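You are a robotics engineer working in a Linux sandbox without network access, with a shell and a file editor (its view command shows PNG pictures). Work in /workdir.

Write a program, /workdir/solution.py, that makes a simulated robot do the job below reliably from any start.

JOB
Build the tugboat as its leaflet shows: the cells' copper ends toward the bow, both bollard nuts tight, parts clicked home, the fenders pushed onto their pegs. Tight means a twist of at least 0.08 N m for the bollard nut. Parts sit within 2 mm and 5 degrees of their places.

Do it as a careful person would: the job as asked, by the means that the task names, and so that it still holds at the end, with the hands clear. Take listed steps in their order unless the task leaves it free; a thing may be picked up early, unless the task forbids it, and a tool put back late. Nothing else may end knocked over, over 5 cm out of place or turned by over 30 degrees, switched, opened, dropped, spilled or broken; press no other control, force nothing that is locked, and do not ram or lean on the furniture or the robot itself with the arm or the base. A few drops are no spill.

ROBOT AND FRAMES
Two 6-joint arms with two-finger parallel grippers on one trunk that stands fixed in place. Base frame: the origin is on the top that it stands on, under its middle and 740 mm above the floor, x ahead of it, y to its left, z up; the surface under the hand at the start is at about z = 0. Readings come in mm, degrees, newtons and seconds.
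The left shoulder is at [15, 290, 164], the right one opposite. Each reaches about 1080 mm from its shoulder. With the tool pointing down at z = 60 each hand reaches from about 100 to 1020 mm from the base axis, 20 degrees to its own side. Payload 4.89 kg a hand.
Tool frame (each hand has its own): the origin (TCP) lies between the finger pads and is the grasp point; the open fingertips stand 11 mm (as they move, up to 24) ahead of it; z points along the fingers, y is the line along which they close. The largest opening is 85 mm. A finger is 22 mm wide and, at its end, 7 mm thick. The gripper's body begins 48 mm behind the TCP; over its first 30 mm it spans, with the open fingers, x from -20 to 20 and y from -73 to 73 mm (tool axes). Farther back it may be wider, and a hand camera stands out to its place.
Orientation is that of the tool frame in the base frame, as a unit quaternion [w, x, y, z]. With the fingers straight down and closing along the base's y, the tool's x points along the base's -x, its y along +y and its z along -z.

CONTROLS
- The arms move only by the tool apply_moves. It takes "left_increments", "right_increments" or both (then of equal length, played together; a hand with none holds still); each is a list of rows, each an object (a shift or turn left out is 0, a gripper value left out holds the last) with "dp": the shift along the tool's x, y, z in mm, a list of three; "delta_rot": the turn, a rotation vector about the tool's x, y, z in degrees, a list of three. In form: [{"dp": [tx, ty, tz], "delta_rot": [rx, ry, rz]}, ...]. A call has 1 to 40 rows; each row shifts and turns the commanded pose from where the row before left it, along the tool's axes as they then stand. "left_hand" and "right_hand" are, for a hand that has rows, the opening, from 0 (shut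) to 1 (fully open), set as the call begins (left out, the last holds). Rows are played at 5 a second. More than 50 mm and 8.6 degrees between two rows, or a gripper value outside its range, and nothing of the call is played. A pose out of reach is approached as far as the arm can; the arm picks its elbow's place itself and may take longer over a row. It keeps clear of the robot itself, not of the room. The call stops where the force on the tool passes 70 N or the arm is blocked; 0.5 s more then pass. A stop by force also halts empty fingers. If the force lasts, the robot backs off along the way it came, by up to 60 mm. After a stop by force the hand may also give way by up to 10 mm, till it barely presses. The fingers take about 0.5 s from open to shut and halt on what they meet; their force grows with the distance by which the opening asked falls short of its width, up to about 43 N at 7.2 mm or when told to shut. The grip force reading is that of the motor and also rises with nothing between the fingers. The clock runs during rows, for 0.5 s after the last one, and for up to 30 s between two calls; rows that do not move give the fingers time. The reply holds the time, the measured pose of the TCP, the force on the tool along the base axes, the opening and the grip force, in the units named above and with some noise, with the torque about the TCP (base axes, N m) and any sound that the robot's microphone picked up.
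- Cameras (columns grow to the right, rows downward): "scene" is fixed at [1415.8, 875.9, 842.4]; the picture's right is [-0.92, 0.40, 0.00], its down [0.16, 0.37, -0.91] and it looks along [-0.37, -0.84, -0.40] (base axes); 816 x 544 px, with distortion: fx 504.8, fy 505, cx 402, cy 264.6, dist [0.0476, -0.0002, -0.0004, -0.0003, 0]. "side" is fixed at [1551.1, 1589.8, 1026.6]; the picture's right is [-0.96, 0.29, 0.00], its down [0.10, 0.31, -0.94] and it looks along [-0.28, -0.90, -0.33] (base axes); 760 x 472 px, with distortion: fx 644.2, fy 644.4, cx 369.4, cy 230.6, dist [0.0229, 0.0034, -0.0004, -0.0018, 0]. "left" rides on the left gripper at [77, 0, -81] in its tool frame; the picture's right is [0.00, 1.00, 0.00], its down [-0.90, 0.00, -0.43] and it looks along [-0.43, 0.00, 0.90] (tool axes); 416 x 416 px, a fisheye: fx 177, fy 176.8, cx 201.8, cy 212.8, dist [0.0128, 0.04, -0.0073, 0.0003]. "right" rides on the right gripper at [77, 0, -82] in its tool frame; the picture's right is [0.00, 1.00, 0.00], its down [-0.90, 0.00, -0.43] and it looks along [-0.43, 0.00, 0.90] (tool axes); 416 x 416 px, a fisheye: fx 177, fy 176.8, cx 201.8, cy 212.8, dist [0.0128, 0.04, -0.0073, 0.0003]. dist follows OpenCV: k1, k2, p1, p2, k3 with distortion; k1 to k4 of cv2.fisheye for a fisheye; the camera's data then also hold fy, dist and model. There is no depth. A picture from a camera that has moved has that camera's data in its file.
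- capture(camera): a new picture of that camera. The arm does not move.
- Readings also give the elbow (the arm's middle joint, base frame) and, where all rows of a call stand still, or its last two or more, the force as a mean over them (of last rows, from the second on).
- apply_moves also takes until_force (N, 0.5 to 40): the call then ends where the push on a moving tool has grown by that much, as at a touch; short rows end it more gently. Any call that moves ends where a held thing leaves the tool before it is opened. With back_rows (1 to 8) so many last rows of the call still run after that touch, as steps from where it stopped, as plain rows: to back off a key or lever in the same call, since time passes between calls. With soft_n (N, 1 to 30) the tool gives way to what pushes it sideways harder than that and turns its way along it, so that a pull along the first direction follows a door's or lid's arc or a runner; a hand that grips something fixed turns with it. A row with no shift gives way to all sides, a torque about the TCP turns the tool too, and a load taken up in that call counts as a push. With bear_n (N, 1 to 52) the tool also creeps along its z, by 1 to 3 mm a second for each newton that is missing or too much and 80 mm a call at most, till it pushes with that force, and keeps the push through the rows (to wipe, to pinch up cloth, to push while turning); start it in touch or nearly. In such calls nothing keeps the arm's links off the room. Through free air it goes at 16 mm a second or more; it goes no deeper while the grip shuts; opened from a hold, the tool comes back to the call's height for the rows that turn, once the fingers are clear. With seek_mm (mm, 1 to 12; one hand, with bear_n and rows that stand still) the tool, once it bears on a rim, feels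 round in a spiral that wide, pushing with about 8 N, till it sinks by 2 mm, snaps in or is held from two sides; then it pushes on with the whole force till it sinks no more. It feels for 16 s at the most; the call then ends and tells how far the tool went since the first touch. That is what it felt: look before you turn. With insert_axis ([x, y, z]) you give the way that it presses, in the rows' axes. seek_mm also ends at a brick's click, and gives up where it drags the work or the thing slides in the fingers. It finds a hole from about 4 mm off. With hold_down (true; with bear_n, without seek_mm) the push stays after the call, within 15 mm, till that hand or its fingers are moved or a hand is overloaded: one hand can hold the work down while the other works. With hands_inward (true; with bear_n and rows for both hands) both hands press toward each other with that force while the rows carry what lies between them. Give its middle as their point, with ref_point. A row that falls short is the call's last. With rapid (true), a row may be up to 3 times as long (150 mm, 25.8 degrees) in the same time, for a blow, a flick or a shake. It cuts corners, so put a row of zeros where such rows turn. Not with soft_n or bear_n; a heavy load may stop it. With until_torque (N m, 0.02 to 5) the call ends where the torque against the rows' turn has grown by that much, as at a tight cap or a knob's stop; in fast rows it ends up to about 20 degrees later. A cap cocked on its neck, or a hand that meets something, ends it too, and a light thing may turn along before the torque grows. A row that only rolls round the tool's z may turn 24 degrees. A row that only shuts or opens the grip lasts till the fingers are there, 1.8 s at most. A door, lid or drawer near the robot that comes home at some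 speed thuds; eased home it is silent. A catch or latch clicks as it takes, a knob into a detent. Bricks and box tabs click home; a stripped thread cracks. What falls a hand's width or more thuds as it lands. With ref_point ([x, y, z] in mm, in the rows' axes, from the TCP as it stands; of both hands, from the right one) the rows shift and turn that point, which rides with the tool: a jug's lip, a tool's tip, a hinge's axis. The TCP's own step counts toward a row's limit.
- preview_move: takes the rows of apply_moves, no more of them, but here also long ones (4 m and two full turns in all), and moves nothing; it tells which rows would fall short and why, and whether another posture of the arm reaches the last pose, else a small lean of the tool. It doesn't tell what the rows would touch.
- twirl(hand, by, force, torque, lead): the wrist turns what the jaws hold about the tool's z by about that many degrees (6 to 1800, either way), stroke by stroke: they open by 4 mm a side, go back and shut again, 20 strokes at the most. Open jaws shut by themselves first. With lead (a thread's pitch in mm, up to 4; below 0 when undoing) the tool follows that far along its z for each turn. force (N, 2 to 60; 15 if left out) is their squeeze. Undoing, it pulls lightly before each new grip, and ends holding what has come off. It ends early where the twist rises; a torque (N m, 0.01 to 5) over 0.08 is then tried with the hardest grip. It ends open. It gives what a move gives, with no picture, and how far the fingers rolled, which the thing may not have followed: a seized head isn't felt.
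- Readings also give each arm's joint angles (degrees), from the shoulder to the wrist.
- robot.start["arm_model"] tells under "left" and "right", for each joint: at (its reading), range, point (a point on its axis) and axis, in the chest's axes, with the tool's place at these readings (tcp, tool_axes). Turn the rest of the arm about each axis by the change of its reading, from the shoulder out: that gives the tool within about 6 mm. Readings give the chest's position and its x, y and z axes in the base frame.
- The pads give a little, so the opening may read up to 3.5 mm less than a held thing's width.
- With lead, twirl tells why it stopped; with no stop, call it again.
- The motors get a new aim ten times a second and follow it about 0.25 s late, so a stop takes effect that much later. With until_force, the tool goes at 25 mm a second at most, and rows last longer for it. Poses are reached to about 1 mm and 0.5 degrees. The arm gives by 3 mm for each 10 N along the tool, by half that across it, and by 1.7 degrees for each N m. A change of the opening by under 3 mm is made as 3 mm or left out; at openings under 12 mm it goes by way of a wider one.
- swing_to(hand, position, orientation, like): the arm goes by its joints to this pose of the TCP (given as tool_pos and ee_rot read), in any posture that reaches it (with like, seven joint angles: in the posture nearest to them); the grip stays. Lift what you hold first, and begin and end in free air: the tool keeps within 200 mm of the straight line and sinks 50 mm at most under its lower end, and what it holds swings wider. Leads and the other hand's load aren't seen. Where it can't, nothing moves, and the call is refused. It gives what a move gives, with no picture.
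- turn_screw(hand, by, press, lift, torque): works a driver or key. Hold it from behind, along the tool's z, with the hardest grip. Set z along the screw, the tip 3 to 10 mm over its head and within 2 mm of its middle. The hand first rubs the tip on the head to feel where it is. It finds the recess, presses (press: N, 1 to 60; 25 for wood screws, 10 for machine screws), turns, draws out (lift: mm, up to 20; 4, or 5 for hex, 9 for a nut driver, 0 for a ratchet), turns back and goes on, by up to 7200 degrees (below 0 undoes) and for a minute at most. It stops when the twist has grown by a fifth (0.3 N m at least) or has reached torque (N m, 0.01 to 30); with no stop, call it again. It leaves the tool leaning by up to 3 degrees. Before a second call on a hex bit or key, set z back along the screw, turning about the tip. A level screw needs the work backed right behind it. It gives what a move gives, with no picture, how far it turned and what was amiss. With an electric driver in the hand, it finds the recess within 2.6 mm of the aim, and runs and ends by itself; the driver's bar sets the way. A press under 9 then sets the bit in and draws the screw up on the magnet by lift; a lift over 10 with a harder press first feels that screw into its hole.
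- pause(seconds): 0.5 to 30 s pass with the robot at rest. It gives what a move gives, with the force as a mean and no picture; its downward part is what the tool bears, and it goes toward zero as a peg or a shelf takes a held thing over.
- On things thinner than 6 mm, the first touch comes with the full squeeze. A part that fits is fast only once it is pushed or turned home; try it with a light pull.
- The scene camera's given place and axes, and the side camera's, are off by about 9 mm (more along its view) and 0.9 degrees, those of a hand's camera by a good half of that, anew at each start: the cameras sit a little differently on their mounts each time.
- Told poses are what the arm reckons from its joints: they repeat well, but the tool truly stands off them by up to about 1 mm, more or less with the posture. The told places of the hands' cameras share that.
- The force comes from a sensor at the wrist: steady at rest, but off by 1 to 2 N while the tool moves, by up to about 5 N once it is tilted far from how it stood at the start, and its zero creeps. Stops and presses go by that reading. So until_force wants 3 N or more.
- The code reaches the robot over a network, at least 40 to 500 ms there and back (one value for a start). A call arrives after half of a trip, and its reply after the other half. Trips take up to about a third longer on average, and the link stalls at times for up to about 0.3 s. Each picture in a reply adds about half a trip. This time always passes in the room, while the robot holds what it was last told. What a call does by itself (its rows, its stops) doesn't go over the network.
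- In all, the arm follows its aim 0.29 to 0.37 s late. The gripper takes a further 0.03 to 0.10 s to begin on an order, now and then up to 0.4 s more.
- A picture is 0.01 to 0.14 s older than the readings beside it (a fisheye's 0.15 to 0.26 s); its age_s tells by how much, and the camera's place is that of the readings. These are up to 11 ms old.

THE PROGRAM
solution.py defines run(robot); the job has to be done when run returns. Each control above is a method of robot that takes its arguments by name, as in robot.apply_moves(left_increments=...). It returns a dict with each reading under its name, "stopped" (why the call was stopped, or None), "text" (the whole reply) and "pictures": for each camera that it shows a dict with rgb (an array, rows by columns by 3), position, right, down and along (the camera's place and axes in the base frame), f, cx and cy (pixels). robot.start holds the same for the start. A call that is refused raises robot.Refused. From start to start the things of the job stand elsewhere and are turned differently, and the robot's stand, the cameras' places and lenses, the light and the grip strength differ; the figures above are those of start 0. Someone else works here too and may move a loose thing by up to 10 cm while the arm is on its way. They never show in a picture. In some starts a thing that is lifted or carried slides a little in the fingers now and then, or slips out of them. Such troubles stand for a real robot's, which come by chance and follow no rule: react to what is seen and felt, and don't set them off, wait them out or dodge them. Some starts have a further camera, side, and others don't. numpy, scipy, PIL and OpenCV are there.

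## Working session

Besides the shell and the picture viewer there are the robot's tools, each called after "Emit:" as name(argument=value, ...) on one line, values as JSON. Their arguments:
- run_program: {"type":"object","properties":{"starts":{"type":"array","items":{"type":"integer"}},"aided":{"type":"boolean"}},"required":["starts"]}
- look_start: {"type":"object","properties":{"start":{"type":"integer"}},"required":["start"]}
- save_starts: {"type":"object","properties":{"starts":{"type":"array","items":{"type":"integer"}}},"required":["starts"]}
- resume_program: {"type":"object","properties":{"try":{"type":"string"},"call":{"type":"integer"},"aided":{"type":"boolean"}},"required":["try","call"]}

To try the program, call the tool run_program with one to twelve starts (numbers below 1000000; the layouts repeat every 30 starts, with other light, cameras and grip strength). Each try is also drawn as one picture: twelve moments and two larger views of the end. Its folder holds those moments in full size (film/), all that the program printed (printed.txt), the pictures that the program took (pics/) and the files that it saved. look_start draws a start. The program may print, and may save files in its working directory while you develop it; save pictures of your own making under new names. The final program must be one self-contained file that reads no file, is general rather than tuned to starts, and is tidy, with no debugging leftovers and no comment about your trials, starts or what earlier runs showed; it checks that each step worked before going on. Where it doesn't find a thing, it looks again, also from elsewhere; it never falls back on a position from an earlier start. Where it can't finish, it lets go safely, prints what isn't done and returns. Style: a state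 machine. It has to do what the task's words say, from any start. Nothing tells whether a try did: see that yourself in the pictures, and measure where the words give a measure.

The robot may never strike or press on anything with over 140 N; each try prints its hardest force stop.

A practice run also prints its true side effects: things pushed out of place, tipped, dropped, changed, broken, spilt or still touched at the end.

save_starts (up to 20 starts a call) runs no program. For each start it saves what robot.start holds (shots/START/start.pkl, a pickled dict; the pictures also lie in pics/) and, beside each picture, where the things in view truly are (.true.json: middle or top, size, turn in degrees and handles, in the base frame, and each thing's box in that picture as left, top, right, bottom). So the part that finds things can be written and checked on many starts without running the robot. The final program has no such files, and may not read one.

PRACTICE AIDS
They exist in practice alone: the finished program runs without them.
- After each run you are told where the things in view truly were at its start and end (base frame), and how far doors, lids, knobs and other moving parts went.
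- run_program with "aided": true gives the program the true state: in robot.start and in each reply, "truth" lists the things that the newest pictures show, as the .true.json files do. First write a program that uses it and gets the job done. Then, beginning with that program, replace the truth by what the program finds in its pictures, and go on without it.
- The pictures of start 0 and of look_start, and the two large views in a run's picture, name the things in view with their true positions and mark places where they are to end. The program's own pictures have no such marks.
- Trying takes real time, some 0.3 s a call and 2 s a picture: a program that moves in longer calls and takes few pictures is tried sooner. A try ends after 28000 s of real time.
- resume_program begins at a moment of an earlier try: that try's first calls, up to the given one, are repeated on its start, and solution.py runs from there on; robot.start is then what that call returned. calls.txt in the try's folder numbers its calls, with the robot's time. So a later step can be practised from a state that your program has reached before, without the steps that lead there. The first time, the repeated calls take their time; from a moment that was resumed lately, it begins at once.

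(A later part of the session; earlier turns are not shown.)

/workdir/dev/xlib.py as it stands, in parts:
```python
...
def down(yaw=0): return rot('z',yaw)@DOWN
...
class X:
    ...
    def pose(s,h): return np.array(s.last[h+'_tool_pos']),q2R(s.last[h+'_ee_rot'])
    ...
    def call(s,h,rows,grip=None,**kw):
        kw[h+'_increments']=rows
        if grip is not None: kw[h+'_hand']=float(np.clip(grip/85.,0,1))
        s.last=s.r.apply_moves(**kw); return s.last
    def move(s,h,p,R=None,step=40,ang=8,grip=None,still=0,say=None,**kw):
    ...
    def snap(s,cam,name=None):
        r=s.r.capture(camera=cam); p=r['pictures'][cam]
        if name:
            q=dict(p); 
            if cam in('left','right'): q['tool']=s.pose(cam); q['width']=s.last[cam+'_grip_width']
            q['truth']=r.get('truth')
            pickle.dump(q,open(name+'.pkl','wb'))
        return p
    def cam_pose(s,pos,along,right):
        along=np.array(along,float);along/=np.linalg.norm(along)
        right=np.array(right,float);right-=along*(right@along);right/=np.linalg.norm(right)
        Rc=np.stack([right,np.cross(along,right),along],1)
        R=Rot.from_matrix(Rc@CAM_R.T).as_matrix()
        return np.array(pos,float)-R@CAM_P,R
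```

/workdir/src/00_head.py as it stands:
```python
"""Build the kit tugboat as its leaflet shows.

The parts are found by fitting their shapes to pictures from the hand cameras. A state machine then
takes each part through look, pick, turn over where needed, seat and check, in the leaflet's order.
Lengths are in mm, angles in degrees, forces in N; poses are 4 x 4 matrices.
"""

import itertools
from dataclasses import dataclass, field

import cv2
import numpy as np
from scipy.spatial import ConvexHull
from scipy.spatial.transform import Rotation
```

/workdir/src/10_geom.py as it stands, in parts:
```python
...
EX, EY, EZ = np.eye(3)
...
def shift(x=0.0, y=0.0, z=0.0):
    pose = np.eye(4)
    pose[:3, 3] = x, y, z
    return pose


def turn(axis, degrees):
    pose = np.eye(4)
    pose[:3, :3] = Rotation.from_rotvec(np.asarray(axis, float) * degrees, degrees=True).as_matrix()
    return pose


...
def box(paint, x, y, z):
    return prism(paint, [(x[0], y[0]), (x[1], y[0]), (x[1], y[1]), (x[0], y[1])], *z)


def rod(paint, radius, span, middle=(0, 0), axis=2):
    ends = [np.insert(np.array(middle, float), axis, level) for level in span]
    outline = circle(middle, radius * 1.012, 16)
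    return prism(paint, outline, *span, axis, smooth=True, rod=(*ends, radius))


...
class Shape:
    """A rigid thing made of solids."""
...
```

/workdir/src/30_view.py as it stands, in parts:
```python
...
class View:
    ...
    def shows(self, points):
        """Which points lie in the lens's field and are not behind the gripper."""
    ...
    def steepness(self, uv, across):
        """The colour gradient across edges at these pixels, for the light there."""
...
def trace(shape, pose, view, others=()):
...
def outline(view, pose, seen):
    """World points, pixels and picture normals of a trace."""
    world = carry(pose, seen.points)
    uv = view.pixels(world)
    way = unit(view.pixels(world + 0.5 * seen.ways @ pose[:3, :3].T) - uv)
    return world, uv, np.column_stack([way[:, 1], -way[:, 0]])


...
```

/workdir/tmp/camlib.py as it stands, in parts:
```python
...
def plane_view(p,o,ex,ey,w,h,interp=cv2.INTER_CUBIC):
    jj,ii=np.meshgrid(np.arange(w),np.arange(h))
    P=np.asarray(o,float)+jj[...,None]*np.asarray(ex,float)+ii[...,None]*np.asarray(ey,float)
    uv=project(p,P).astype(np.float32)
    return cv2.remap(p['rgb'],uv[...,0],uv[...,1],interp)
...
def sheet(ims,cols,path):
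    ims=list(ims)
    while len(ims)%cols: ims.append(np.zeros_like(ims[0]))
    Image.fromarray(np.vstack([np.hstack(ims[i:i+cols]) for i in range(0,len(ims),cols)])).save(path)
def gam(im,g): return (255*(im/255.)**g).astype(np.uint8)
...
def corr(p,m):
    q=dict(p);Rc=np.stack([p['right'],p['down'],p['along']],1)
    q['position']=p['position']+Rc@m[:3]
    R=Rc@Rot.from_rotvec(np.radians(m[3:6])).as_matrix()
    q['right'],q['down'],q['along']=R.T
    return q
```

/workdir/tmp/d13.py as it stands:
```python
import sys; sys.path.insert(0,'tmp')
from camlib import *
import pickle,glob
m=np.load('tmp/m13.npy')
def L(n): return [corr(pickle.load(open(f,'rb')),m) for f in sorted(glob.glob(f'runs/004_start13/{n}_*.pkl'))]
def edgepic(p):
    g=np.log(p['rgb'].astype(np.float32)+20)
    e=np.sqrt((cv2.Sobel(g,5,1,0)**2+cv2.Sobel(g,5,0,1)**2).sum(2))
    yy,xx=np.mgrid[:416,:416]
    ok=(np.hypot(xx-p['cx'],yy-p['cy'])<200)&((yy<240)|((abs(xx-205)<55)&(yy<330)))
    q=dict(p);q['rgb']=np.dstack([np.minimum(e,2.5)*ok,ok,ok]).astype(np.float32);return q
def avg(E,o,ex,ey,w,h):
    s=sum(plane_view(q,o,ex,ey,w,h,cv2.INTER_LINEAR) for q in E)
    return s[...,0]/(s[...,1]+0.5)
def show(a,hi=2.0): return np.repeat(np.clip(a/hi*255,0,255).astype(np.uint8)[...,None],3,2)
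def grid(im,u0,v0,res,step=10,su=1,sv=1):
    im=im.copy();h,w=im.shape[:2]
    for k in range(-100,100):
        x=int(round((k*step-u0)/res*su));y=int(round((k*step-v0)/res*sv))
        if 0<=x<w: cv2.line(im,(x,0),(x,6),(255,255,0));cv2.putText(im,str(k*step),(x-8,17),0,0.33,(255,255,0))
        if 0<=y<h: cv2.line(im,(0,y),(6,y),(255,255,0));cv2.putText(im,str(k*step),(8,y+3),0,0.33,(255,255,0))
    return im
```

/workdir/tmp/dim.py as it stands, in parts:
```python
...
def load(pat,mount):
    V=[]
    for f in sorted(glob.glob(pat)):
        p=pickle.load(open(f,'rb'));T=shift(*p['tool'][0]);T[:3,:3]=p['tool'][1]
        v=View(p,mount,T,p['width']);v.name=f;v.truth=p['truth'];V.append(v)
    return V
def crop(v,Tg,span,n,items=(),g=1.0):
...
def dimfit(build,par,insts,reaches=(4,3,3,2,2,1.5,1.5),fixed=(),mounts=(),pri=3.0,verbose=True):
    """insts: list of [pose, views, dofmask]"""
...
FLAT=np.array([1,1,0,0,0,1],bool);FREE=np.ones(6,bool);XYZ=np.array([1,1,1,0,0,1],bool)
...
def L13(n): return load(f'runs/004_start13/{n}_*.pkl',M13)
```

View /workdir/runs/006_start5/film.png

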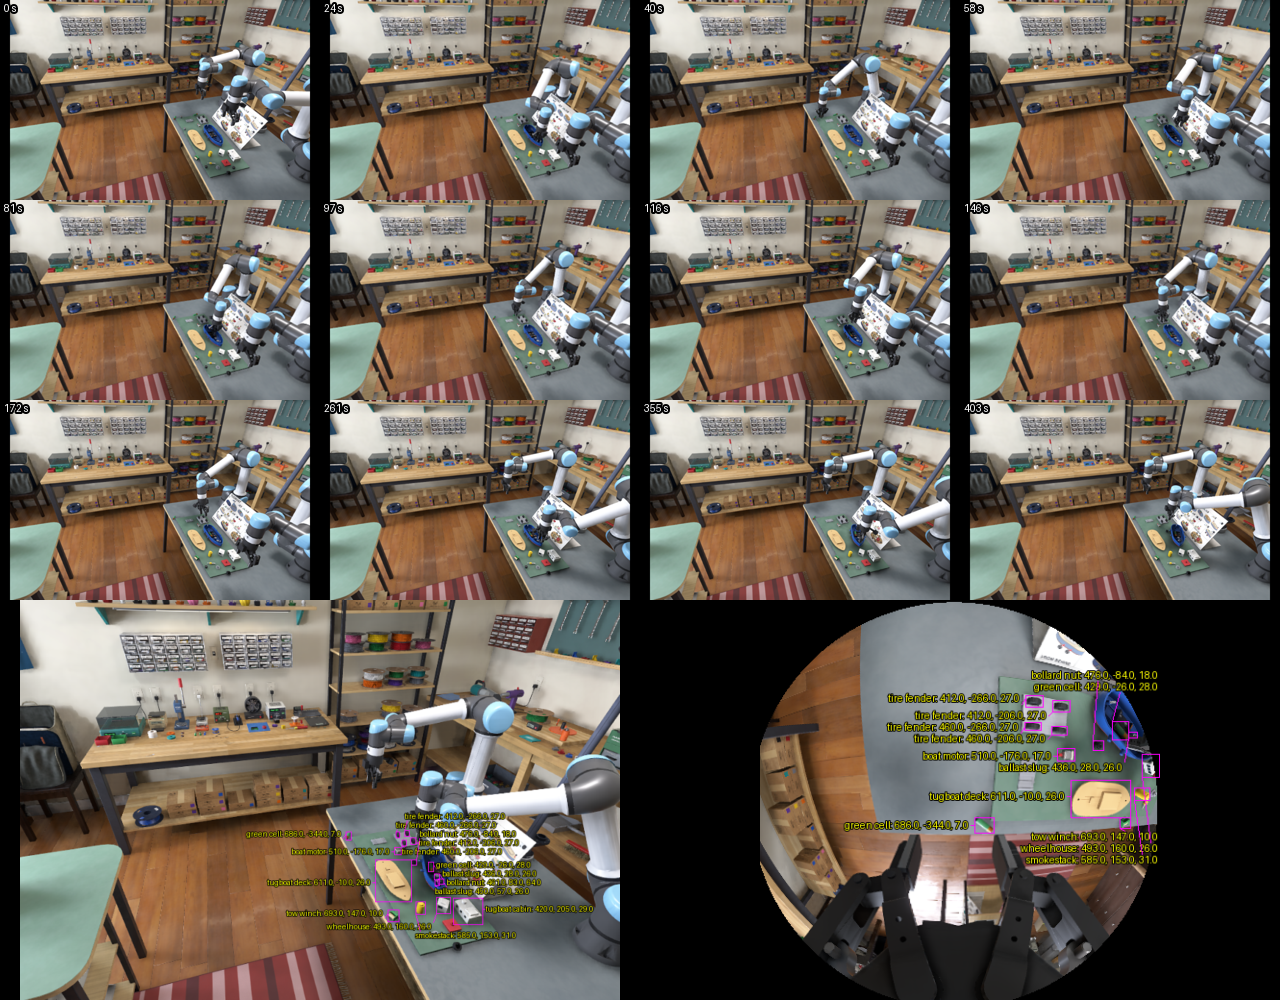

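```bash
cd /workdir
cat > dev/e5.py <<'E'
def run(robot):
    x=X(robot); h='right'
    x.move('left',[520,130,230],down(0))
    p0,R0=x.pose(h); cmd=p0.copy(); Rc=R0.copy()
    def go(p,R,still=1,tag=''):
        nonlocal cmd,Rc
        rows=x.rows(cmd,Rc,np.array(p,float),R)+[{}]*still
        x.call(h,rows); cmd=np.array(p,float);Rc=R
        q,Q=x.pose(h); print(tag,'t',x.last['clock'],'cmd',np.round(cmd,2),'meas-cmd',np.round(q-cmd,2),np.round(np.degrees(Rot.from_matrix(Q@R.T).as_rotvec()),2))
    go([500,-200,150],down(0),tag='big')
    for i in range(3): go(cmd,Rc,tag='zero')
    for i in range(5): go(cmd+[0.4,0,0],Rc,tag='+x')
    for i in range(5): go(cmd+[-0.4,0,0],Rc,tag='-x')
    for i in range(4): go(cmd+[0,0.4,0],Rc,tag='+y')
    for i in range(4): go(cmd+[0,-0.4,0],Rc,tag='-y')
    for i in range(4): go(cmd+[0,0,-5],Rc,tag='-z')
    for p,yaw in(([600,-350,150],40),([458,-80,190],90),([458,-80,100],90),([400,-400,150],-60),([458,-80,190],90),([458,-80,100],90),([458,-80,90],90)):
        go(p,down(yaw),tag='big'); go(cmd,Rc,tag='  zero')
    print(robot.preview_move(right_increments=[{'dp':[0,0,-50],'delta_rot':[0,0,-120]}])['text'])
    print(x.last['text'])
    x.move(h,[500,-200,200],down(0))
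    k=0
    for lyaw,w in((0,85),(90,85),(-90,40),(0,20),(150,0)):
        x.move('left',[520,130,230],down(lyaw),grip=w,still=3)
        for cam,al in(([520,-60,300],[0,1,0]),([600,-40,330],[-0.3,1,0])) if k<2 else (([520,-60,300],[0,1,0]),):
            p,R=x.cam_pose(cam,al,[-1,0,0]); x.move(h,p,R,still=2); x.snap(h,f'hand{k}')
            d=pickle.load(open(f'hand{k}.pkl','rb')); d['other']=x.pose('left'); d['ow']=x.last['left_grip_width']; d['last']={a:b for a,b in x.last.items()}; pickle.dump(d,open(f'hand{k}.pkl','wb')); k+=1
E
cat dev/xlib.py dev/e5.py > solution.py
```

```text
(no output)
```

Emit:
run_program(starts=[13])

```text
start 13: the program ran to its end; ended at 93 s after 60 calls; force stops 2, the hardest at 81 N; side effects: none; picture: runs/007_start13/film.png
truly, at the start (base frame, mm): ballast slug middle [584.0, -176.0, 20.0], turned 88.0 degrees; ballast slug middle [508.0, -353.0, 10.0], turned 172.0 degrees; tugboat deck middle [610.0, -10.0, 26.0], turned 90.0 degrees; tire fender middle [459.0, -266.0, 27.0], turned 90.0 degrees; tire fender middle [459.0, -206.0, 27.0], turned 90.0 degrees; tire fender middle [411.0, -266.0, 27.0], turned 90.0 degrees; tire fender middle [411.0, -206.0, 27.0], turned 90.0 degrees; boat motor middle [371.0, -351.0, 10.0], turned 8.0 degrees; green cell middle [632.0, -250.0, 16.0], turned 179.0 degrees; green cell middle [642.0, -311.0, 16.0], turned 73.0 degrees; bollard nut middle [593.0, 301.0, 18.0], turned 81.0 degrees; bollard nut middle [437.0, 309.0, 18.0], turned -18.0 degrees; tugboat cabin middle [426.0, 245.0, 29.0], turned 2.0 degrees; tow winch middle [633.0, 262.0, 19.0], turned -76.0 degrees; wheelhouse middle [508.0, 162.0, 26.0], turned 90.0 degrees; smokestack middle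 [650.0, 345.0, 13.0], turned 95.0 degrees
truly, at the end (base frame, mm): ballast slug middle [584.0, -176.0, 20.0], turned 88.0 degrees; ballast slug middle [508.0, -353.0, 10.0], turned 172.0 degrees; tugboat deck middle [610.0, -10.0, 26.0], turned 90.0 degrees; tire fender middle [459.0, -266.0, 27.0], turned 90.0 degrees; tire fender middle [459.0, -206.0, 27.0], turned 90.0 degrees; tire fender middle [411.0, -266.0, 27.0], turned 90.0 degrees; tire fender middle [411.0, -206.0, 27.0], turned 90.0 degrees; boat motor middle [371.0, -351.0, 10.0], turned 8.0 degrees; green cell middle [632.0, -250.0, 16.0], turned 179.0 degrees; green cell middle [642.0, -311.0, 16.0], turned 73.0 degrees; bollard nut middle [593.0, 301.0, 18.0], turned 81.0 degrees; bollard nut middle [437.0, 309.0, 18.0], turned -18.0 degrees; tugboat cabin middle [426.0, 245.0, 29.0], turned 2.0 degrees; tow winch middle [633.0, 262.0, 19.0], turned -76.0 degrees; wheelhouse middle [508.0, 162.0, 26.0], turned 90.0 degrees; smokestack middle [650.0, 345.0, 13.0], turned 95.0 degrees
md [-0.6  0.6 -0.9] [0.   0.   0.16]
  zero t 55.6 cmd [458. -80. 190.] meas-cmd [-0.5  0.4 -0.8] [0. 0. 0.]
big t 57.2 cmd [458. -80. 100.] meas-cmd [ 0.   0.2 -1.1] [0. 0. 0.]
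  zero t 58.4 cmd [458. -80. 100.] meas-cmd [ 0.1  0.3 -0.9] [0. 0. 0.]
big t 59.6 cmd [458. -80.  90.] meas-cmd [ 0.1  0.4 -0.1] [ 0.08 -0.08  0.  ]
  zero t 60.8 cmd [458. -80.  90.] meas-cmd [ 0.   0.4 -0.1] [0. 0. 0.]
right hand would fall short: row 1 (row 1: joint 6 at its end (1 is at the shoulder); short by 4.0 mm and 9.0 degrees; another posture of the arm reaches the last pose)
clock: 60.8
left_tool_pos: [519.5, 130.5, 230.2]
left_ee_rot: [0.0, 0.001, 1.0, 0.0]
left_contact_force: [0.8, 0.1, 0.0]
left_mean force: [0.55, -0.09, 0.02]
left_wrist_torque: [0.0, 0.11, 0.01]
left_grip_width: 85.2
left_grasp_force: 0.0
left_joint angles: [17.9, 6.9, 0.0, 100.0, 106.9, 90.0, 17.8]
left_elbow: [107.1, 398.0, 585.9]
right_tool_pos: [458.0, -79.6, 89.9]
right_ee_rot: [0.0, -0.707, 0.707, 0.0]
right_contact_force: [0.0, 0.3, 0.4]
right_mean force: [0.04, 0.18, 0.31]
right_wrist_torque: [-0.01, 0.01, 0.02]
right_grip_width: 85.2
right_grasp_force: 0.0
right_joint angles: [25.7, 13.6, 0.0, 115.1, 128.8, 90.0, -64.4]
right_elbow: [146.9, -370.0, 577.0]
right joints allow a turn about the tool's z of: [240.0, -110.0]
chest position: [0.0, 0.2, 163.9]
chest axes: [[1.0, 0.0, 0.0], [0.0, 1.0, 0.0], [0.0, 0.0, 1.0]]
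move  err [-14.1 -12.9  -1.6] 129.36 | t 80.1 p [505.9, 117.1, 228.4] F [-1.4, 0.8, -1.2] T [-0.1, -0.17, -0.03] w 40.4 g 0.1 stop stopped in row 10 (left hand): the force on the tool passed its limit at 74 N (the readings are from after the stop) (hand on the other arm); the commanded pose is now the measured one {'stops so far': '1, the hardest at 74 N', 'stopped in row 10 (left hand)': 'the force on the tool passed its limit at 74 N (the readings are from after the stop) (hand on the other arm); the commanded pose is now the measured one'}
move  err [19.8 -7.1  0.1] 34.18 | t 85.6 p [539.8, 122.9, 230.1] F [4.6, 8.1, -2.0] T [-0.78, 0.38, -0.33] w 20.4 g 0.1 stop stopped in row 17 (right hand): the force on the tool passed its limit at 81 N (the readings are from after the stop) (hand on the other arm); the commanded pose is now the measured one {'stops so far': '2, the hardest at 81 N', 'stopped in row 17 (right hand)': 'the force on the tool passed its limit at 81 N (the readings are from after the stop) (hand on the other arm); the commanded pose is now the measured one'}
```

```bash
cd /workdir; head -40 runs/007_start13/printed.txt; cat > tmp/a.py <<'E'
import sys; sys.path.insert(0,'tmp')
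from camlib import *
import pickle,glob
ims=[cv2.resize(gam(pickle.load(open(f,'rb'))['rgb'],0.6),None,fx=1.3,fy=1.3,interpolation=cv2.INTER_CUBIC) for f in sorted(glob.glob('runs/007_start13/hand*.pkl'))]
sheet(ims[:6],3,'tmp/a.png')
E
python tmp/a.py
```

```text
big t 3.6 cmd [ 500. -200.  150.] meas-cmd [-0.5  0.2  0.2] [ 0.   -0.11  0.  ]
zero t 4.8 cmd [ 500. -200.  150.] meas-cmd [-0.5  0.   0.3] [ 0.   -0.11  0.  ]
zero t 6.0 cmd [ 500. -200.  150.] meas-cmd [-0.5  0.   0.2] [ 0.   -0.11  0.  ]
zero t 7.2 cmd [ 500. -200.  150.] meas-cmd [-0.5  0.   0.2] [ 0.   -0.11  0.  ]
+x t 8.4 cmd [ 500.4 -200.   150. ] meas-cmd [ 0.1 -0.7  0.3] [ 0.   -0.11  0.  ]
+x t 9.6 cmd [ 500.8 -200.   150. ] meas-cmd [-0.4 -0.7  0.3] [ 0.   -0.11  0.  ]
+x t 10.8 cmd [ 501.2 -200.   150. ] meas-cmd [-0.4  0.4  0.3] [ 0.   -0.11  0.  ]
+x t 12.0 cmd [ 501.6 -200.   150. ] meas-cmd [0.1 0.  0.3] [ 0.   -0.11  0.  ]
+x t 13.2 cmd [ 502. -200.  150.] meas-cmd [-0.3  0.1  0.3] [ 0.   -0.11  0.  ]
-x t 14.4 cmd [ 501.6 -200.   150. ] meas-cmd [0.1 0.1 0.3] [ 0.   -0.11  0.  ]
-x t 15.7 cmd [ 501.2 -200.   150. ] meas-cmd [-0.4  0.4  0.2] [ 0.   -0.11  0.  ]
-x t 16.9 cmd [ 500.8 -200.   150. ] meas-cmd [0.  0.4 0.2] [ 0.   -0.11  0.  ]
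-x t 18.1 cmd [ 500.4 -200.   150. ] meas-cmd [ 0.  -0.4  0.3] [ 0.   -0.11  0.  ]
-x t 19.3 cmd [ 500. -200.  150.] meas-cmd [-0.1 -0.1  0.2] [ 0.   -0.11  0.  ]
+y t 20.5 cmd [ 500.  -199.6  150. ] meas-cmd [-0.1 -0.5  0.2] [ 0.   -0.11  0.  ]
+y t 21.7 cmd [ 500.  -199.2  150. ] meas-cmd [0.2 0.  0.2] [ 0.   -0.11  0.  ]
+y t 22.9 cmd [ 500.  -198.8  150. ] meas-cmd [-0.2  0.1  0.1] [ 0.   -0.11  0.  ]
+y t 24.1 cmd [ 500.  -198.4  150. ] meas-cmd [-0.2 -0.3  0. ] [ 0.   -0.11  0.  ]
-y t 25.3 cmd [ 500.  -198.8  150. ] meas-cmd [-0.2  0.1  0. ] [ 0.   -0.11  0.  ]
-y t 26.5 cmd [ 500.  -199.2  150. ] meas-cmd [-0.2  0.5  0. ] [ 0.   -0.11  0.  ]
-y t 27.7 cmd [ 500.  -199.6  150. ] meas-cmd [-0.2  0.9  0. ] [ 0.   -0.11  0.  ]
-y t 28.9 cmd [ 500. -200.  150.] meas-cmd [-0.6  0.1  0.1] [ 0.   -0.11  0.  ]
-z t 30.1 cmd [ 500. -200.  145.] meas-cmd [-0.5  0.  -0.3] [ 0.   -0.11  0.  ]
-z t 31.3 cmd [ 500. -200.  140.] meas-cmd [-0.4  0.3 -0.1] [ 0.   -0.11  0.  ]
-z t 32.5 cmd [ 500. -200.  135.] meas-cmd [-0.5 -0.1 -0.1] [ 0.   -0.11  0.  ]
-z t 33.7 cmd [ 500. -200.  130.] meas-cmd [-0.5  0.3  0.3] [ 0.   -0.11  0.  ]
big t 35.7 cmd [ 600. -350.  150.] meas-cmd [ 0.  -0.3  0.1] [0.07 0.15 0.13]
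  zero t 36.9 cmd [ 600. -350.  150.] meas-cmd [-0.1 -0.2  0.1] [0.07 0.15 0.13]
big t 39.5 cmd [458. -80. 190.] meas-cmd [-0.4  0.1 -0.3] [-0.08  0.08  0.32]
  zero t 40.7 cmd [458. -80. 190.] meas-cmd [-0.4  0.1 -0.3] [-0.08  0.08  0.16]
big t 42.3 cmd [458. -80. 100.] meas-cmd [ 0.  -0.3  0.1] [-0.08  0.08  0.16]
  zero t 43.5 cmd [458. -80. 100.] meas-cmd [-0.1 -0.2  0.2] [-0.08  0.08  0.16]
big t 48.3 cmd [ 400. -400.  150.] meas-cmd [-0.4  0.8 -0.7] [0.02 0.26 0.1 ]
  zero t 49.5 cmd [ 400. -400.  150.] meas-cmd [-0.3  0.9 -0.7] [-0.14  0.21  0.1 ]
big t 54.4 cmd [458. -80. 190.] meas-cmd [-0.6  0.6 -0.9] [0.   0.   0.16]
  zero t 55.6 cmd [458. -80. 190.] meas-cmd [-0.5  0.4 -0.8] [0. 0. 0.]
big t 57.2 cmd [458. -80. 100.] meas-cmd [ 0.   0.2 -1.1] [0. 0. 0.]
  zero t 58.4 cmd [458. -80. 100.] meas-cmd [ 0.1  0.3 -0.9] [0. 0. 0.]
big t 59.6 cmd [458. -80.  90.] meas-cmd [ 0.1  0.4 -0.1] [ 0.08 -0.08  0.  ]
  zero t 60.8 cmd [458. -80.  90.] meas-cmd [ 0.   0.4 -0.1] [0. 0. 0.]
```

View /workdir/tmp/a.png

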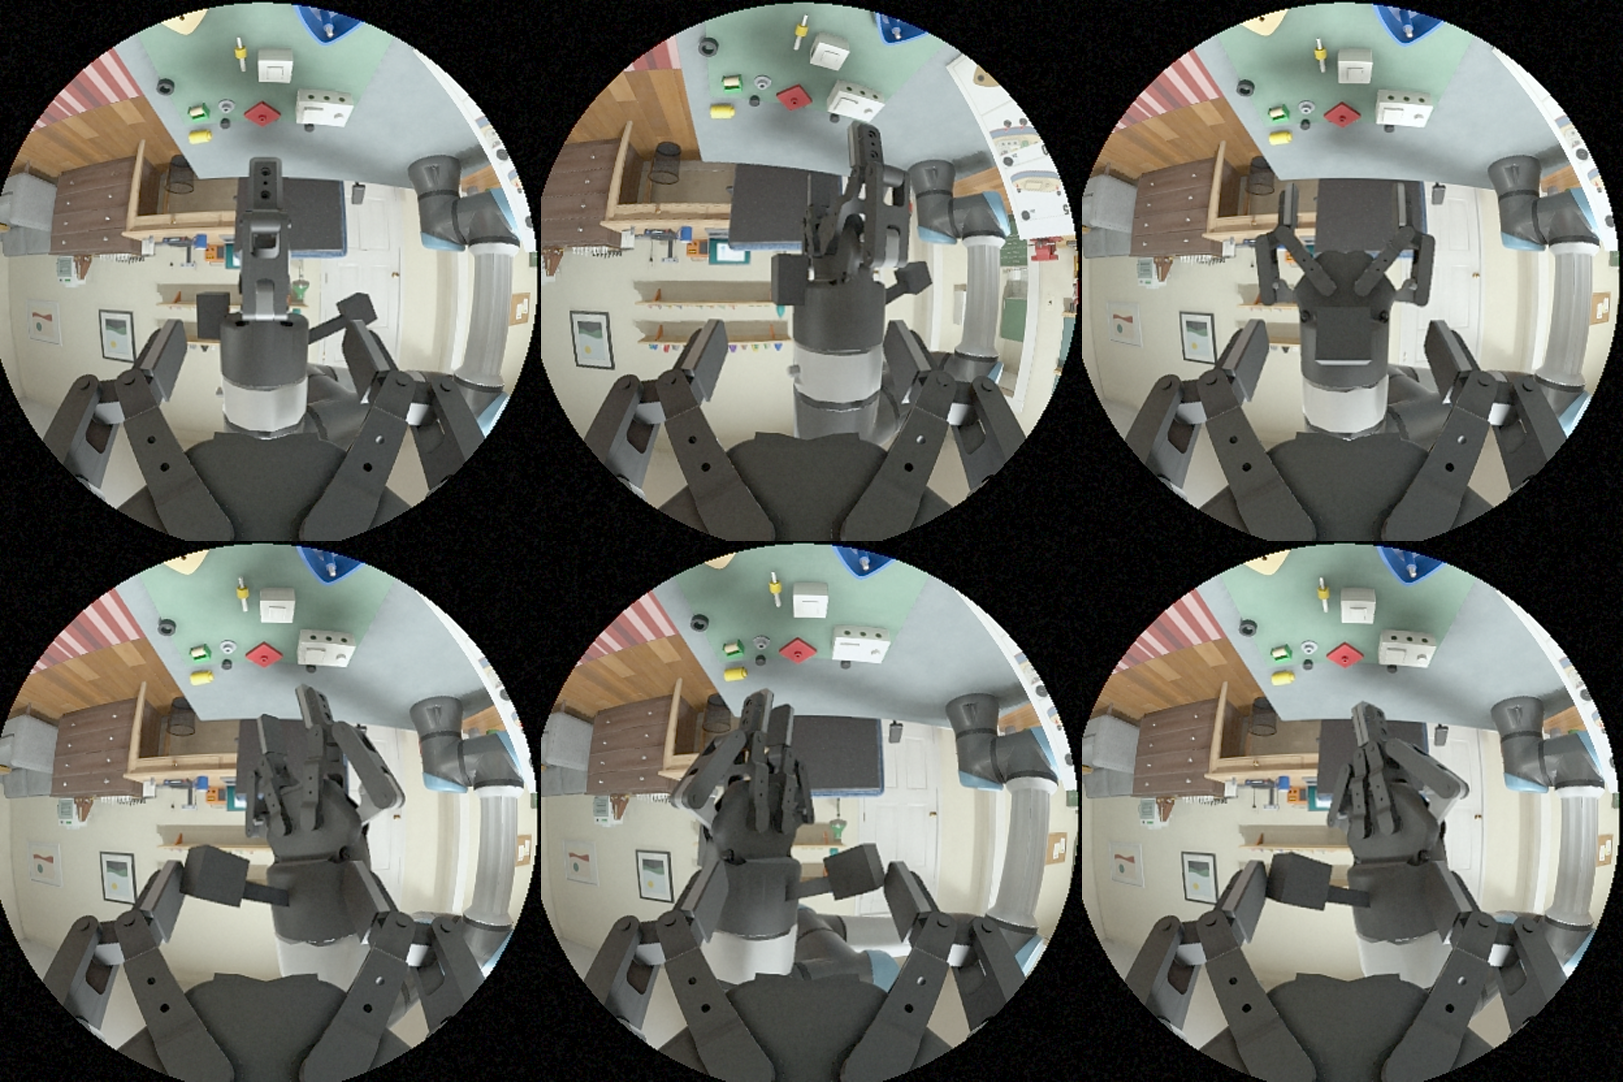

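```bash
cd /workdir; cat > tmp/a.py <<'E'
exec(open('tmp/d13.py').read())
ims=[]
for k,ax in((0,0),(2,1),(1,0)):
    p=corr(pickle.load(open(f'runs/007_start13/hand{k}.pkl','rb')),m);o,R=p['other']
    res=0.4;u0=-120;v0=-260
    im=plane_view(p,o+R[:,ax]*u0+R[:,2]*v0,R[:,ax]*res,R[:,2]*res,600,750)
    im=gam(im,0.55)
    for u in range(-120,121,20): cv2.line(im,(int((u-u0)/res),0),(int((u-u0)/res),750),(255,255,0),1);cv2.putText(im,str(u),(int((u-u0)/res)+1,12),0,0.4,(255,0,0))
    for v in range(-260,41,20): cv2.line(im,(0,int((v-v0)/res)),(600,int((v-v0)/res)),(255,255,0),1);cv2.putText(im,str(v),(0,int((v-v0)/res)-2),0,0.4,(255,0,0))
    ims.append(im);print(k,R.T@(p['position']-o))
sheet(ims,3,'tmp/a.png')
E
python tmp/a.py
```

```text
0 [  -1.56410465 -190.17355212  -69.71213045]
2 [189.97529156   0.66360009 -70.30663802]
1 [ -80.56366072 -169.07992535  -99.71224638]
```

View /workdir/tmp/a.png

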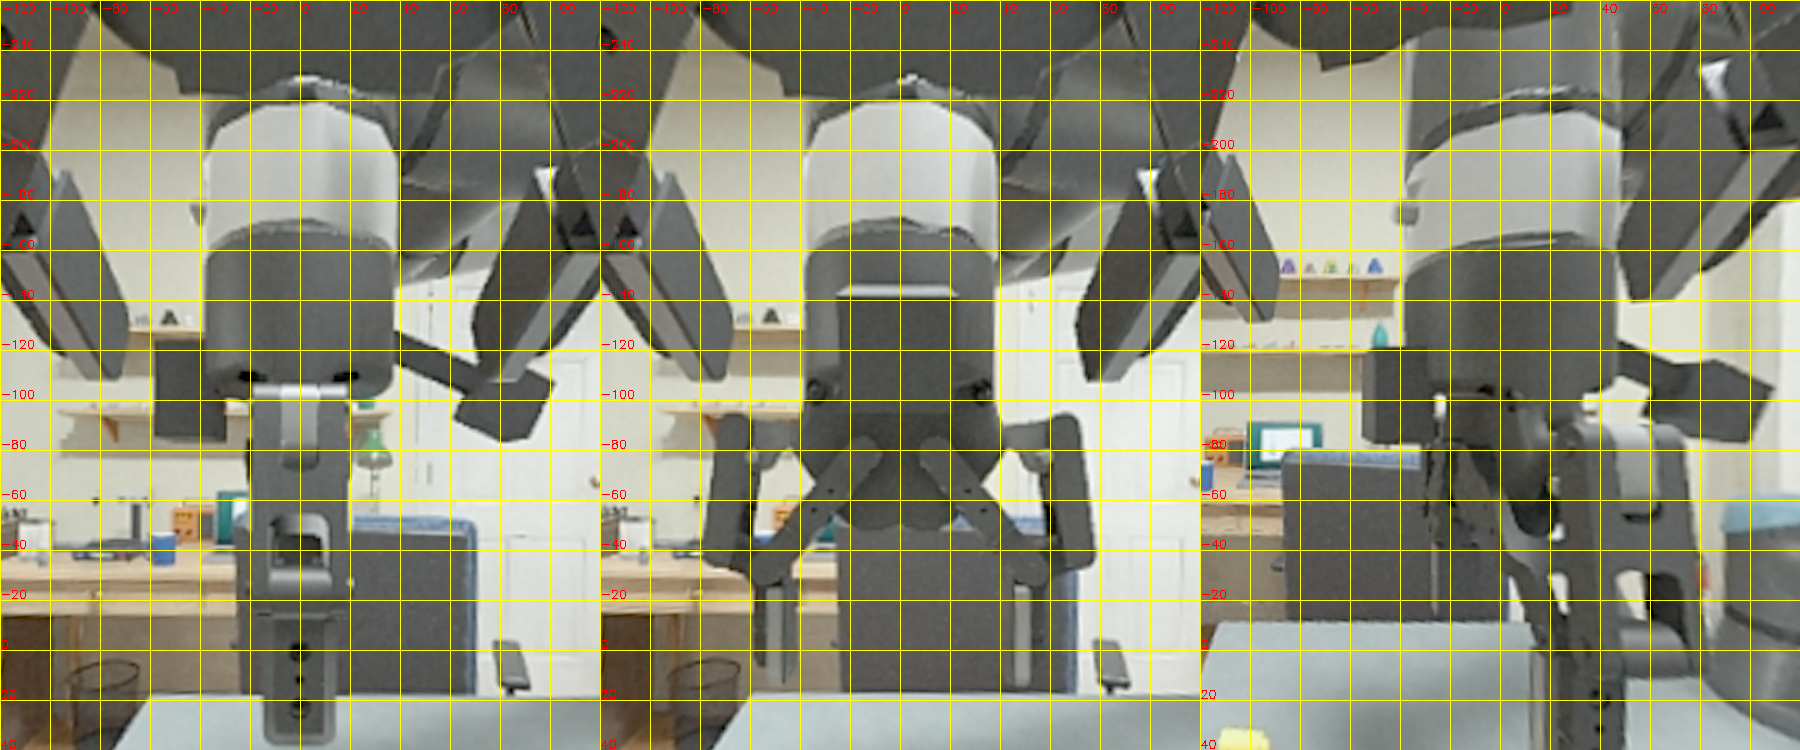

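```bash
cd /workdir
cat > tmp/a.py <<'E'
exec(open('tmp/dim.py').read())
ALL=[v for n in('deck','cradle','rack','motor','cell','wheel','cabin','roof','mast','stand','winch','stack','ring') for v in L13(n)]
def near(c,n=8):
    c=np.array(c,float);V=[v for v in ALL if v.shows(c[None]+[[0,0,0],[15,0,0],[-15,0,0],[0,15,0],[0,-15,0]]).all()]
    return sorted(V,key=lambda v:np.linalg.norm(v.eye-c))[:n]
ims=[]
def go(name,build,par,poses,span,g=1,dof=FLAT,**k):
    print(name);I=[[T,near(T[:3,3]),dof] for T in poses]
    par,sh=dimfit(build,par,I,**k)
    for T,V,_ in I[:1]: ims.extend(crop(v,T[:3,3]+[0,0,4],span,300,[(sh,T)],g) for v in V[:6])
def roof(x0,x1,y0,y1,z1,r,z2,hr): return Shape([box(RED,(x0,x1),(y0,y1),(0,z1)),rod(RED,r,(z1,z2)),rod(HOLE,hr,(z1,z2+0.1))],2.5)
go('roof',roof,dict(x0=-24,x1=24,y0=-24,y1=24,z1=8,r=6.5,z2=16,hr=3.2),[shift(528,280,9)@turn(EZ,45)],85,reaches=(9,7,5,4,3,3,2,2,1.5))
def mast(r0,z0,z1,r1,z2,r2,z3): return Shape([rod(WHITE,r0,(z0,z1)),rod(YELLOW,r1,(z1,z2)),rod(WHITE,r2,(z2,z3))],2)
for yw in(-90,90):
  go('mast',mast,dict(r0=3.2,z0=-35,z1=-7.5,r1=7.5,z2=7.5,r2=2.2,z3=23),[shift(556,143,16.5)@turn(EZ,yw)@turn(EY,82)],80,dof=FREE,fixed=('z1',),reaches=(7,5,4,3,3,2,2,1.5))
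def nut(r,z1,r2,z2): return Shape([rod(BLACK,r,(-8.5,z1)),rod(BLACK,r2,(z1,z2))],2)
go('nut',nut,dict(r=7,z1=3,r2=9.5,z2=8.5),[shift(593.7,300.5,17.5),shift(437.7,308.5,17.5)],36,0.5)
def stand(r,z1,r2,z2,hr): return Shape([rod(PLATE,r,(0,z1)),rod(PLATE,r2,(z1,z2)),rod(HOLE,hr,(z1,z2+.1))],2)
go('stand',stand,dict(r=13,z1=4,r2=7,z2=14,hr=3.5),[shift(590,260,9)],50,1,reaches=(9,7,5,4,3,3,2,2,1.5))
sheet(ims,6,'tmp/a.png')
E
python tmp/a.py
```

```text
roof
err 0.34 x0=-24.1 x1=22.9 y0=-22.8 y1=23.1 z1=10.5 r=5.2 z2=17.1(±0.3) hr=3.8
   pose [526.7  281.48   9.  ] [ 0.    0.   45.24]
mast
err 0.28 r0=0.0 z0=-34.5(±0.8) r1=4.6 z2=6.2(±0.3) r2=0.0 z3=22.4(±0.7)
   pose [554.33 143.71  17.89] [ 68.95  69.46 -68.31]
mast
err 0.32 r0=1.9 z0=-35.2(±2.2) r1=5.2 z2=6.1(±0.3) r2=0.0 z3=23.0(±3.0)
   pose [553.45 145.12  17.74] [-66.73  69.94  68.19]
nut
err 0.3 r=7.0 z1=-1.3(±0.3) r2=9.5 z2=7.5
   pose [593.58 300.54  17.5 ] [-0.    0.    2.16]
   pose [437.65 308.42  17.5 ] [ 0.    0.   -0.79]
stand
err 0.43 r=10.9 z1=5.6(±0.3) r2=6.2 z2=13.3(±0.3) hr=5.2
   pose [588.25 259.19   9.  ] [0.   0.   1.89]
```

View /workdir/tmp/a.png

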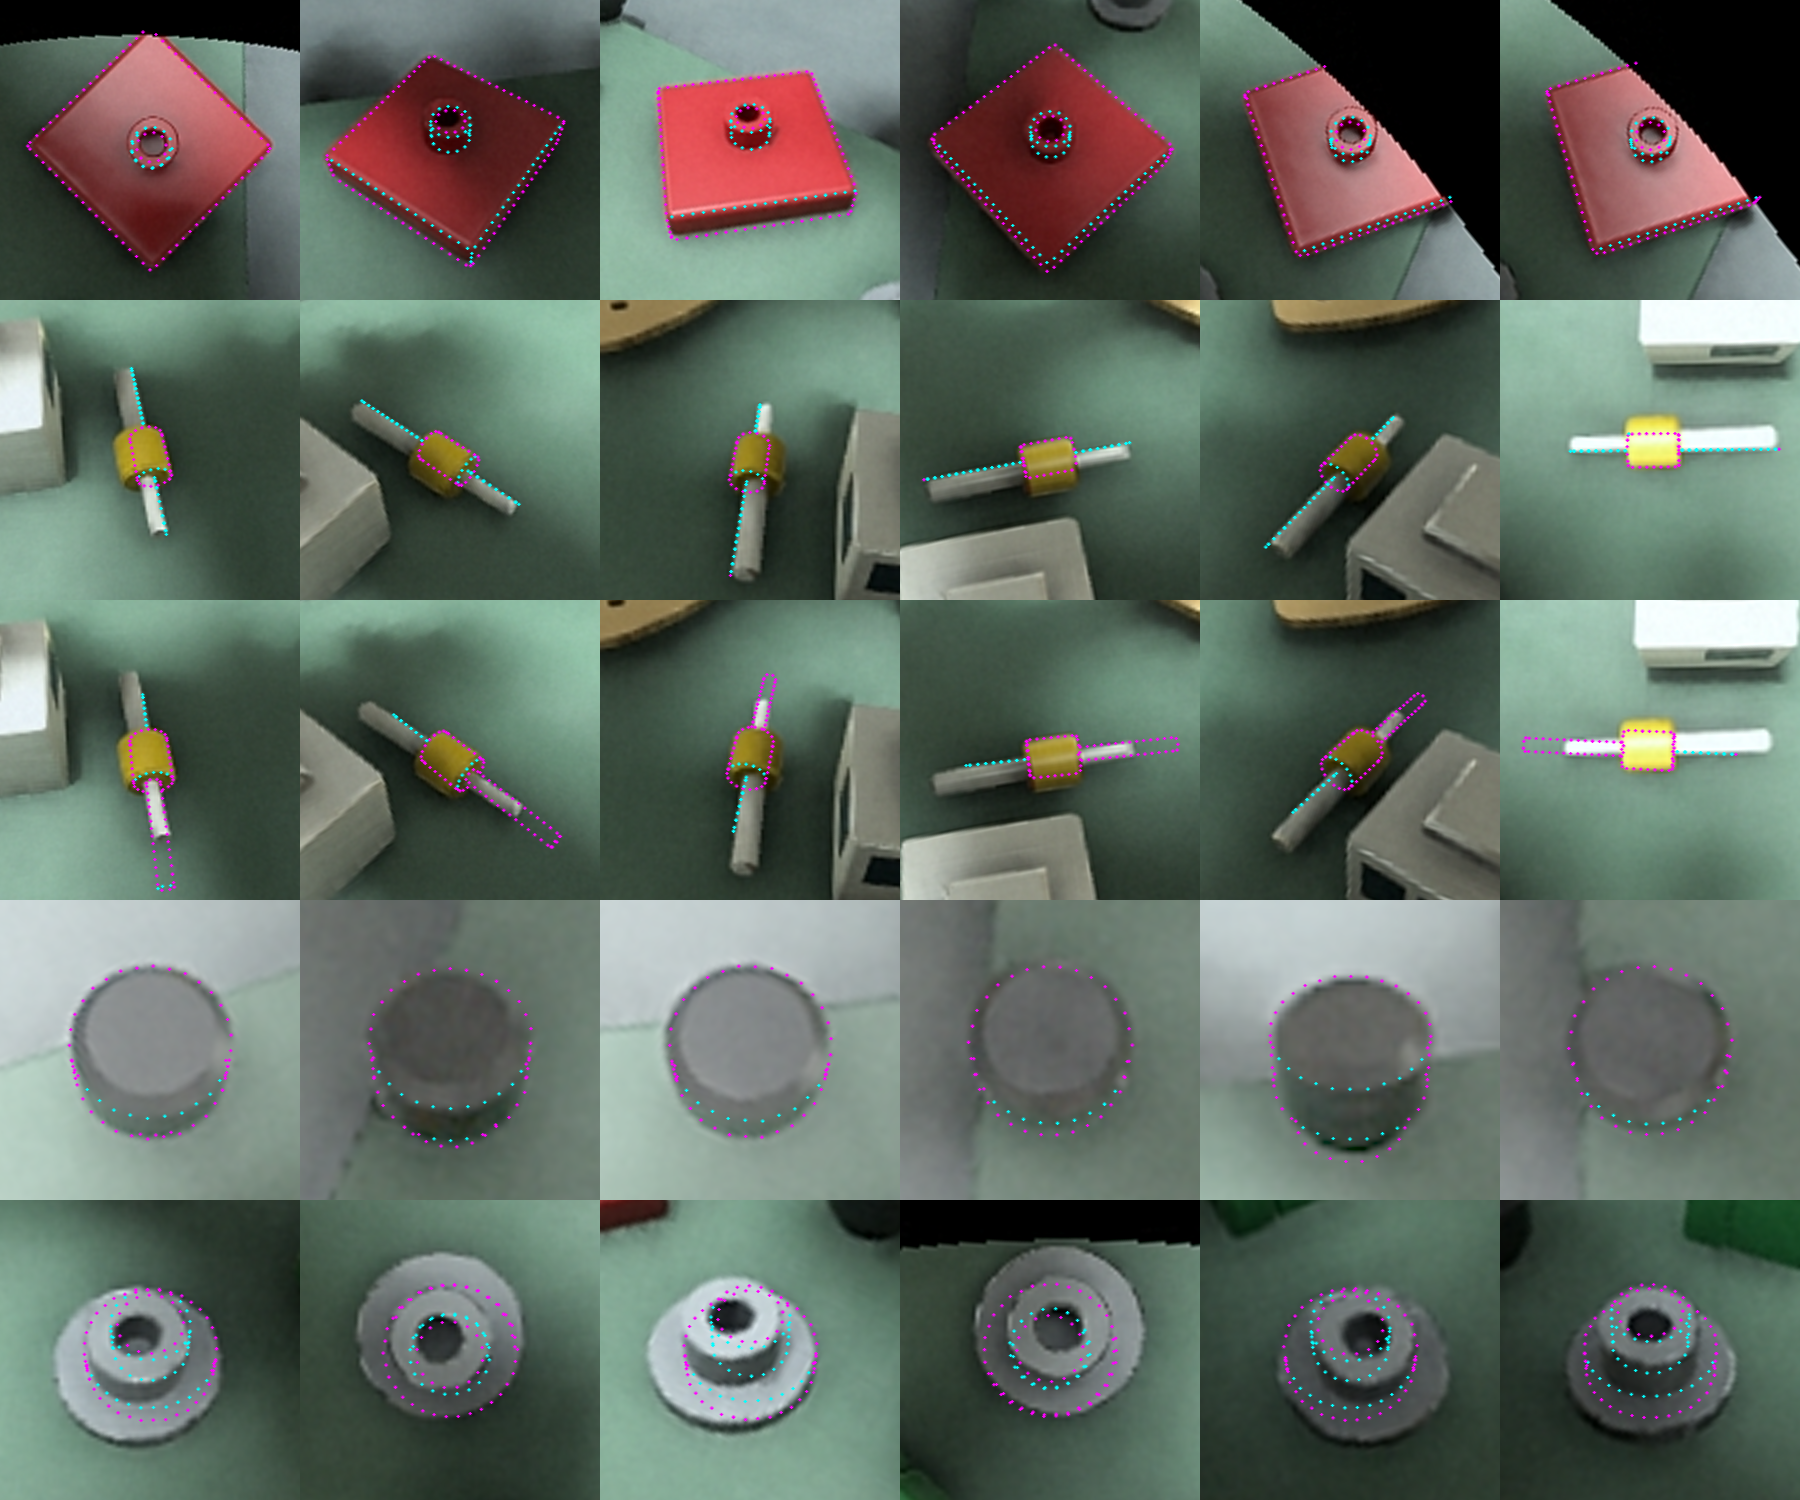

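```bash
cd /workdir; cat > tmp/refit.py <<'E'
exec(open('tmp/dim.py').read())
ALL=[v for n in('deck','cradle','rack','motor','cell','wheel','cabin','roof','mast','stand','winch','stack','ring') for v in L13(n)]
def near(c,n=8,m=15):
    c=np.array(c,float);V=[v for v in ALL if v.shows(c[None]+[[0,0,0],[m,0,0],[-m,0,0],[0,m,0],[0,-m,0]]).all()]
    return sorted(V,key=lambda v:np.linalg.norm(v.eye-c))[:n]
ims=[]
def seek(sh,T,V,r=6,zs=(0,)):
    best=(-1,T);trs=[trace(sh,T,v) for v in V]
    for dx in np.arange(-r,r+.1,1):
      for dy in np.arange(-r,r+.1,1):
       for dz in zs:
        P=shift(dx,dy,dz)@T;s=0
        for v,tr in zip(V,trs):
            W,uv,ac=outline(v,P,tr);st,lv=v.steepness(uv,ac);s+=np.tanh(st/lv/0.2).sum()
        if s>best[0]: best=(s,P)
    return best[1]
def go(name,build,par,poses,span,g=1,dof=FLAT,r=6,zs=(0,),m=15,**k):
    print(name);I=[[seek(build(**par),T,near(T[:3,3],m=m),r,zs),near(T[:3,3],m=m),dof] for T in poses]
    par,sh=dimfit(build,par,I,**k)
    for T,V,_ in I[:1]: ims.extend(crop(v,T[:3,3]+[0,0,4],span,300,[(sh,T)],g) for v in V[:6])
E
cat > tmp/a.py <<'E'
exec(open('tmp/refit.py').read())
def roof(x0,x1,y0,y1,z1,r,z2,hr): return Shape([box(RED,(x0,x1),(y0,y1),(0,z1)),rod(RED,r,(z1,z2)),rod(HOLE,hr,(z1,z2+0.1))],2.5)
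go('roof',roof,dict(x0=-23.5,x1=23.5,y0=-23,y1=23,z1=9,r=6.8,z2=17,hr=3.5),[shift(526.3,281.1,9)@turn(EZ,45)],85,r=1,reaches=(2,2,1.5,1.5))
def mast(r0,z0,z1,r1,z2,r2,z3): return Shape([rod(WHITE,r0,(z0,z1)),rod(YELLOW,r1,(z1,z2)),rod(WHITE,r2,(z2,z3))],2)
go('mast',mast,dict(r0=3,z0=-34,z1=-7,r1=7,z2=7,r2=2.2,z3=22),[shift(555,143,15.5)@turn(EZ,-90)@turn(EY,82)],80,dof=FREE,fixed=('z1',),reaches=(2,2,2,1.5,1.5),zs=(-1,0,1))
def stand(r,z1,r2,z2,hr): return Shape([rod(PLATE,r,(0,z1)),rod(PLATE,r2,(z1,z2)),rod(HOLE,hr,(z1,z2+.1))],2)
go('stand',stand,dict(r=14,z1=3,r2=8,z2=14,hr=3.5),[shift(588,259,9)],50,1,reaches=(3,2,2,1.5))
for c,sp in(([435,-246,20],150),([575,-270,12],110)):
    ims.extend(crop(v,c,sp,300,[],0.8) for v in near(c,6,30))
sheet(ims,6,'tmp/a.png')
E
python tmp/a.py
```

```text
roof
err 0.37 x0=-23.3 x1=23.4 y0=-22.8 y1=22.7 z1=10.2 r=6.4 z2=18.3 hr=3.5
   pose [525.99 281.65   9.  ] [-0.   -0.   45.22]
mast
err 0.25 r0=3.0 z0=-33.0(±0.3) r1=6.8 z2=6.3 r2=1.9 z3=22.1(±0.3)
   pose [552.14 144.02  16.88] [ 66.6   71.33 -68.88]
stand
err 0.33 r=13.7 z1=4.9 r2=7.7 z2=13.8 hr=3.6
   pose [585.64 257.42   9.  ] [ 0.   0.  -0.5]
```

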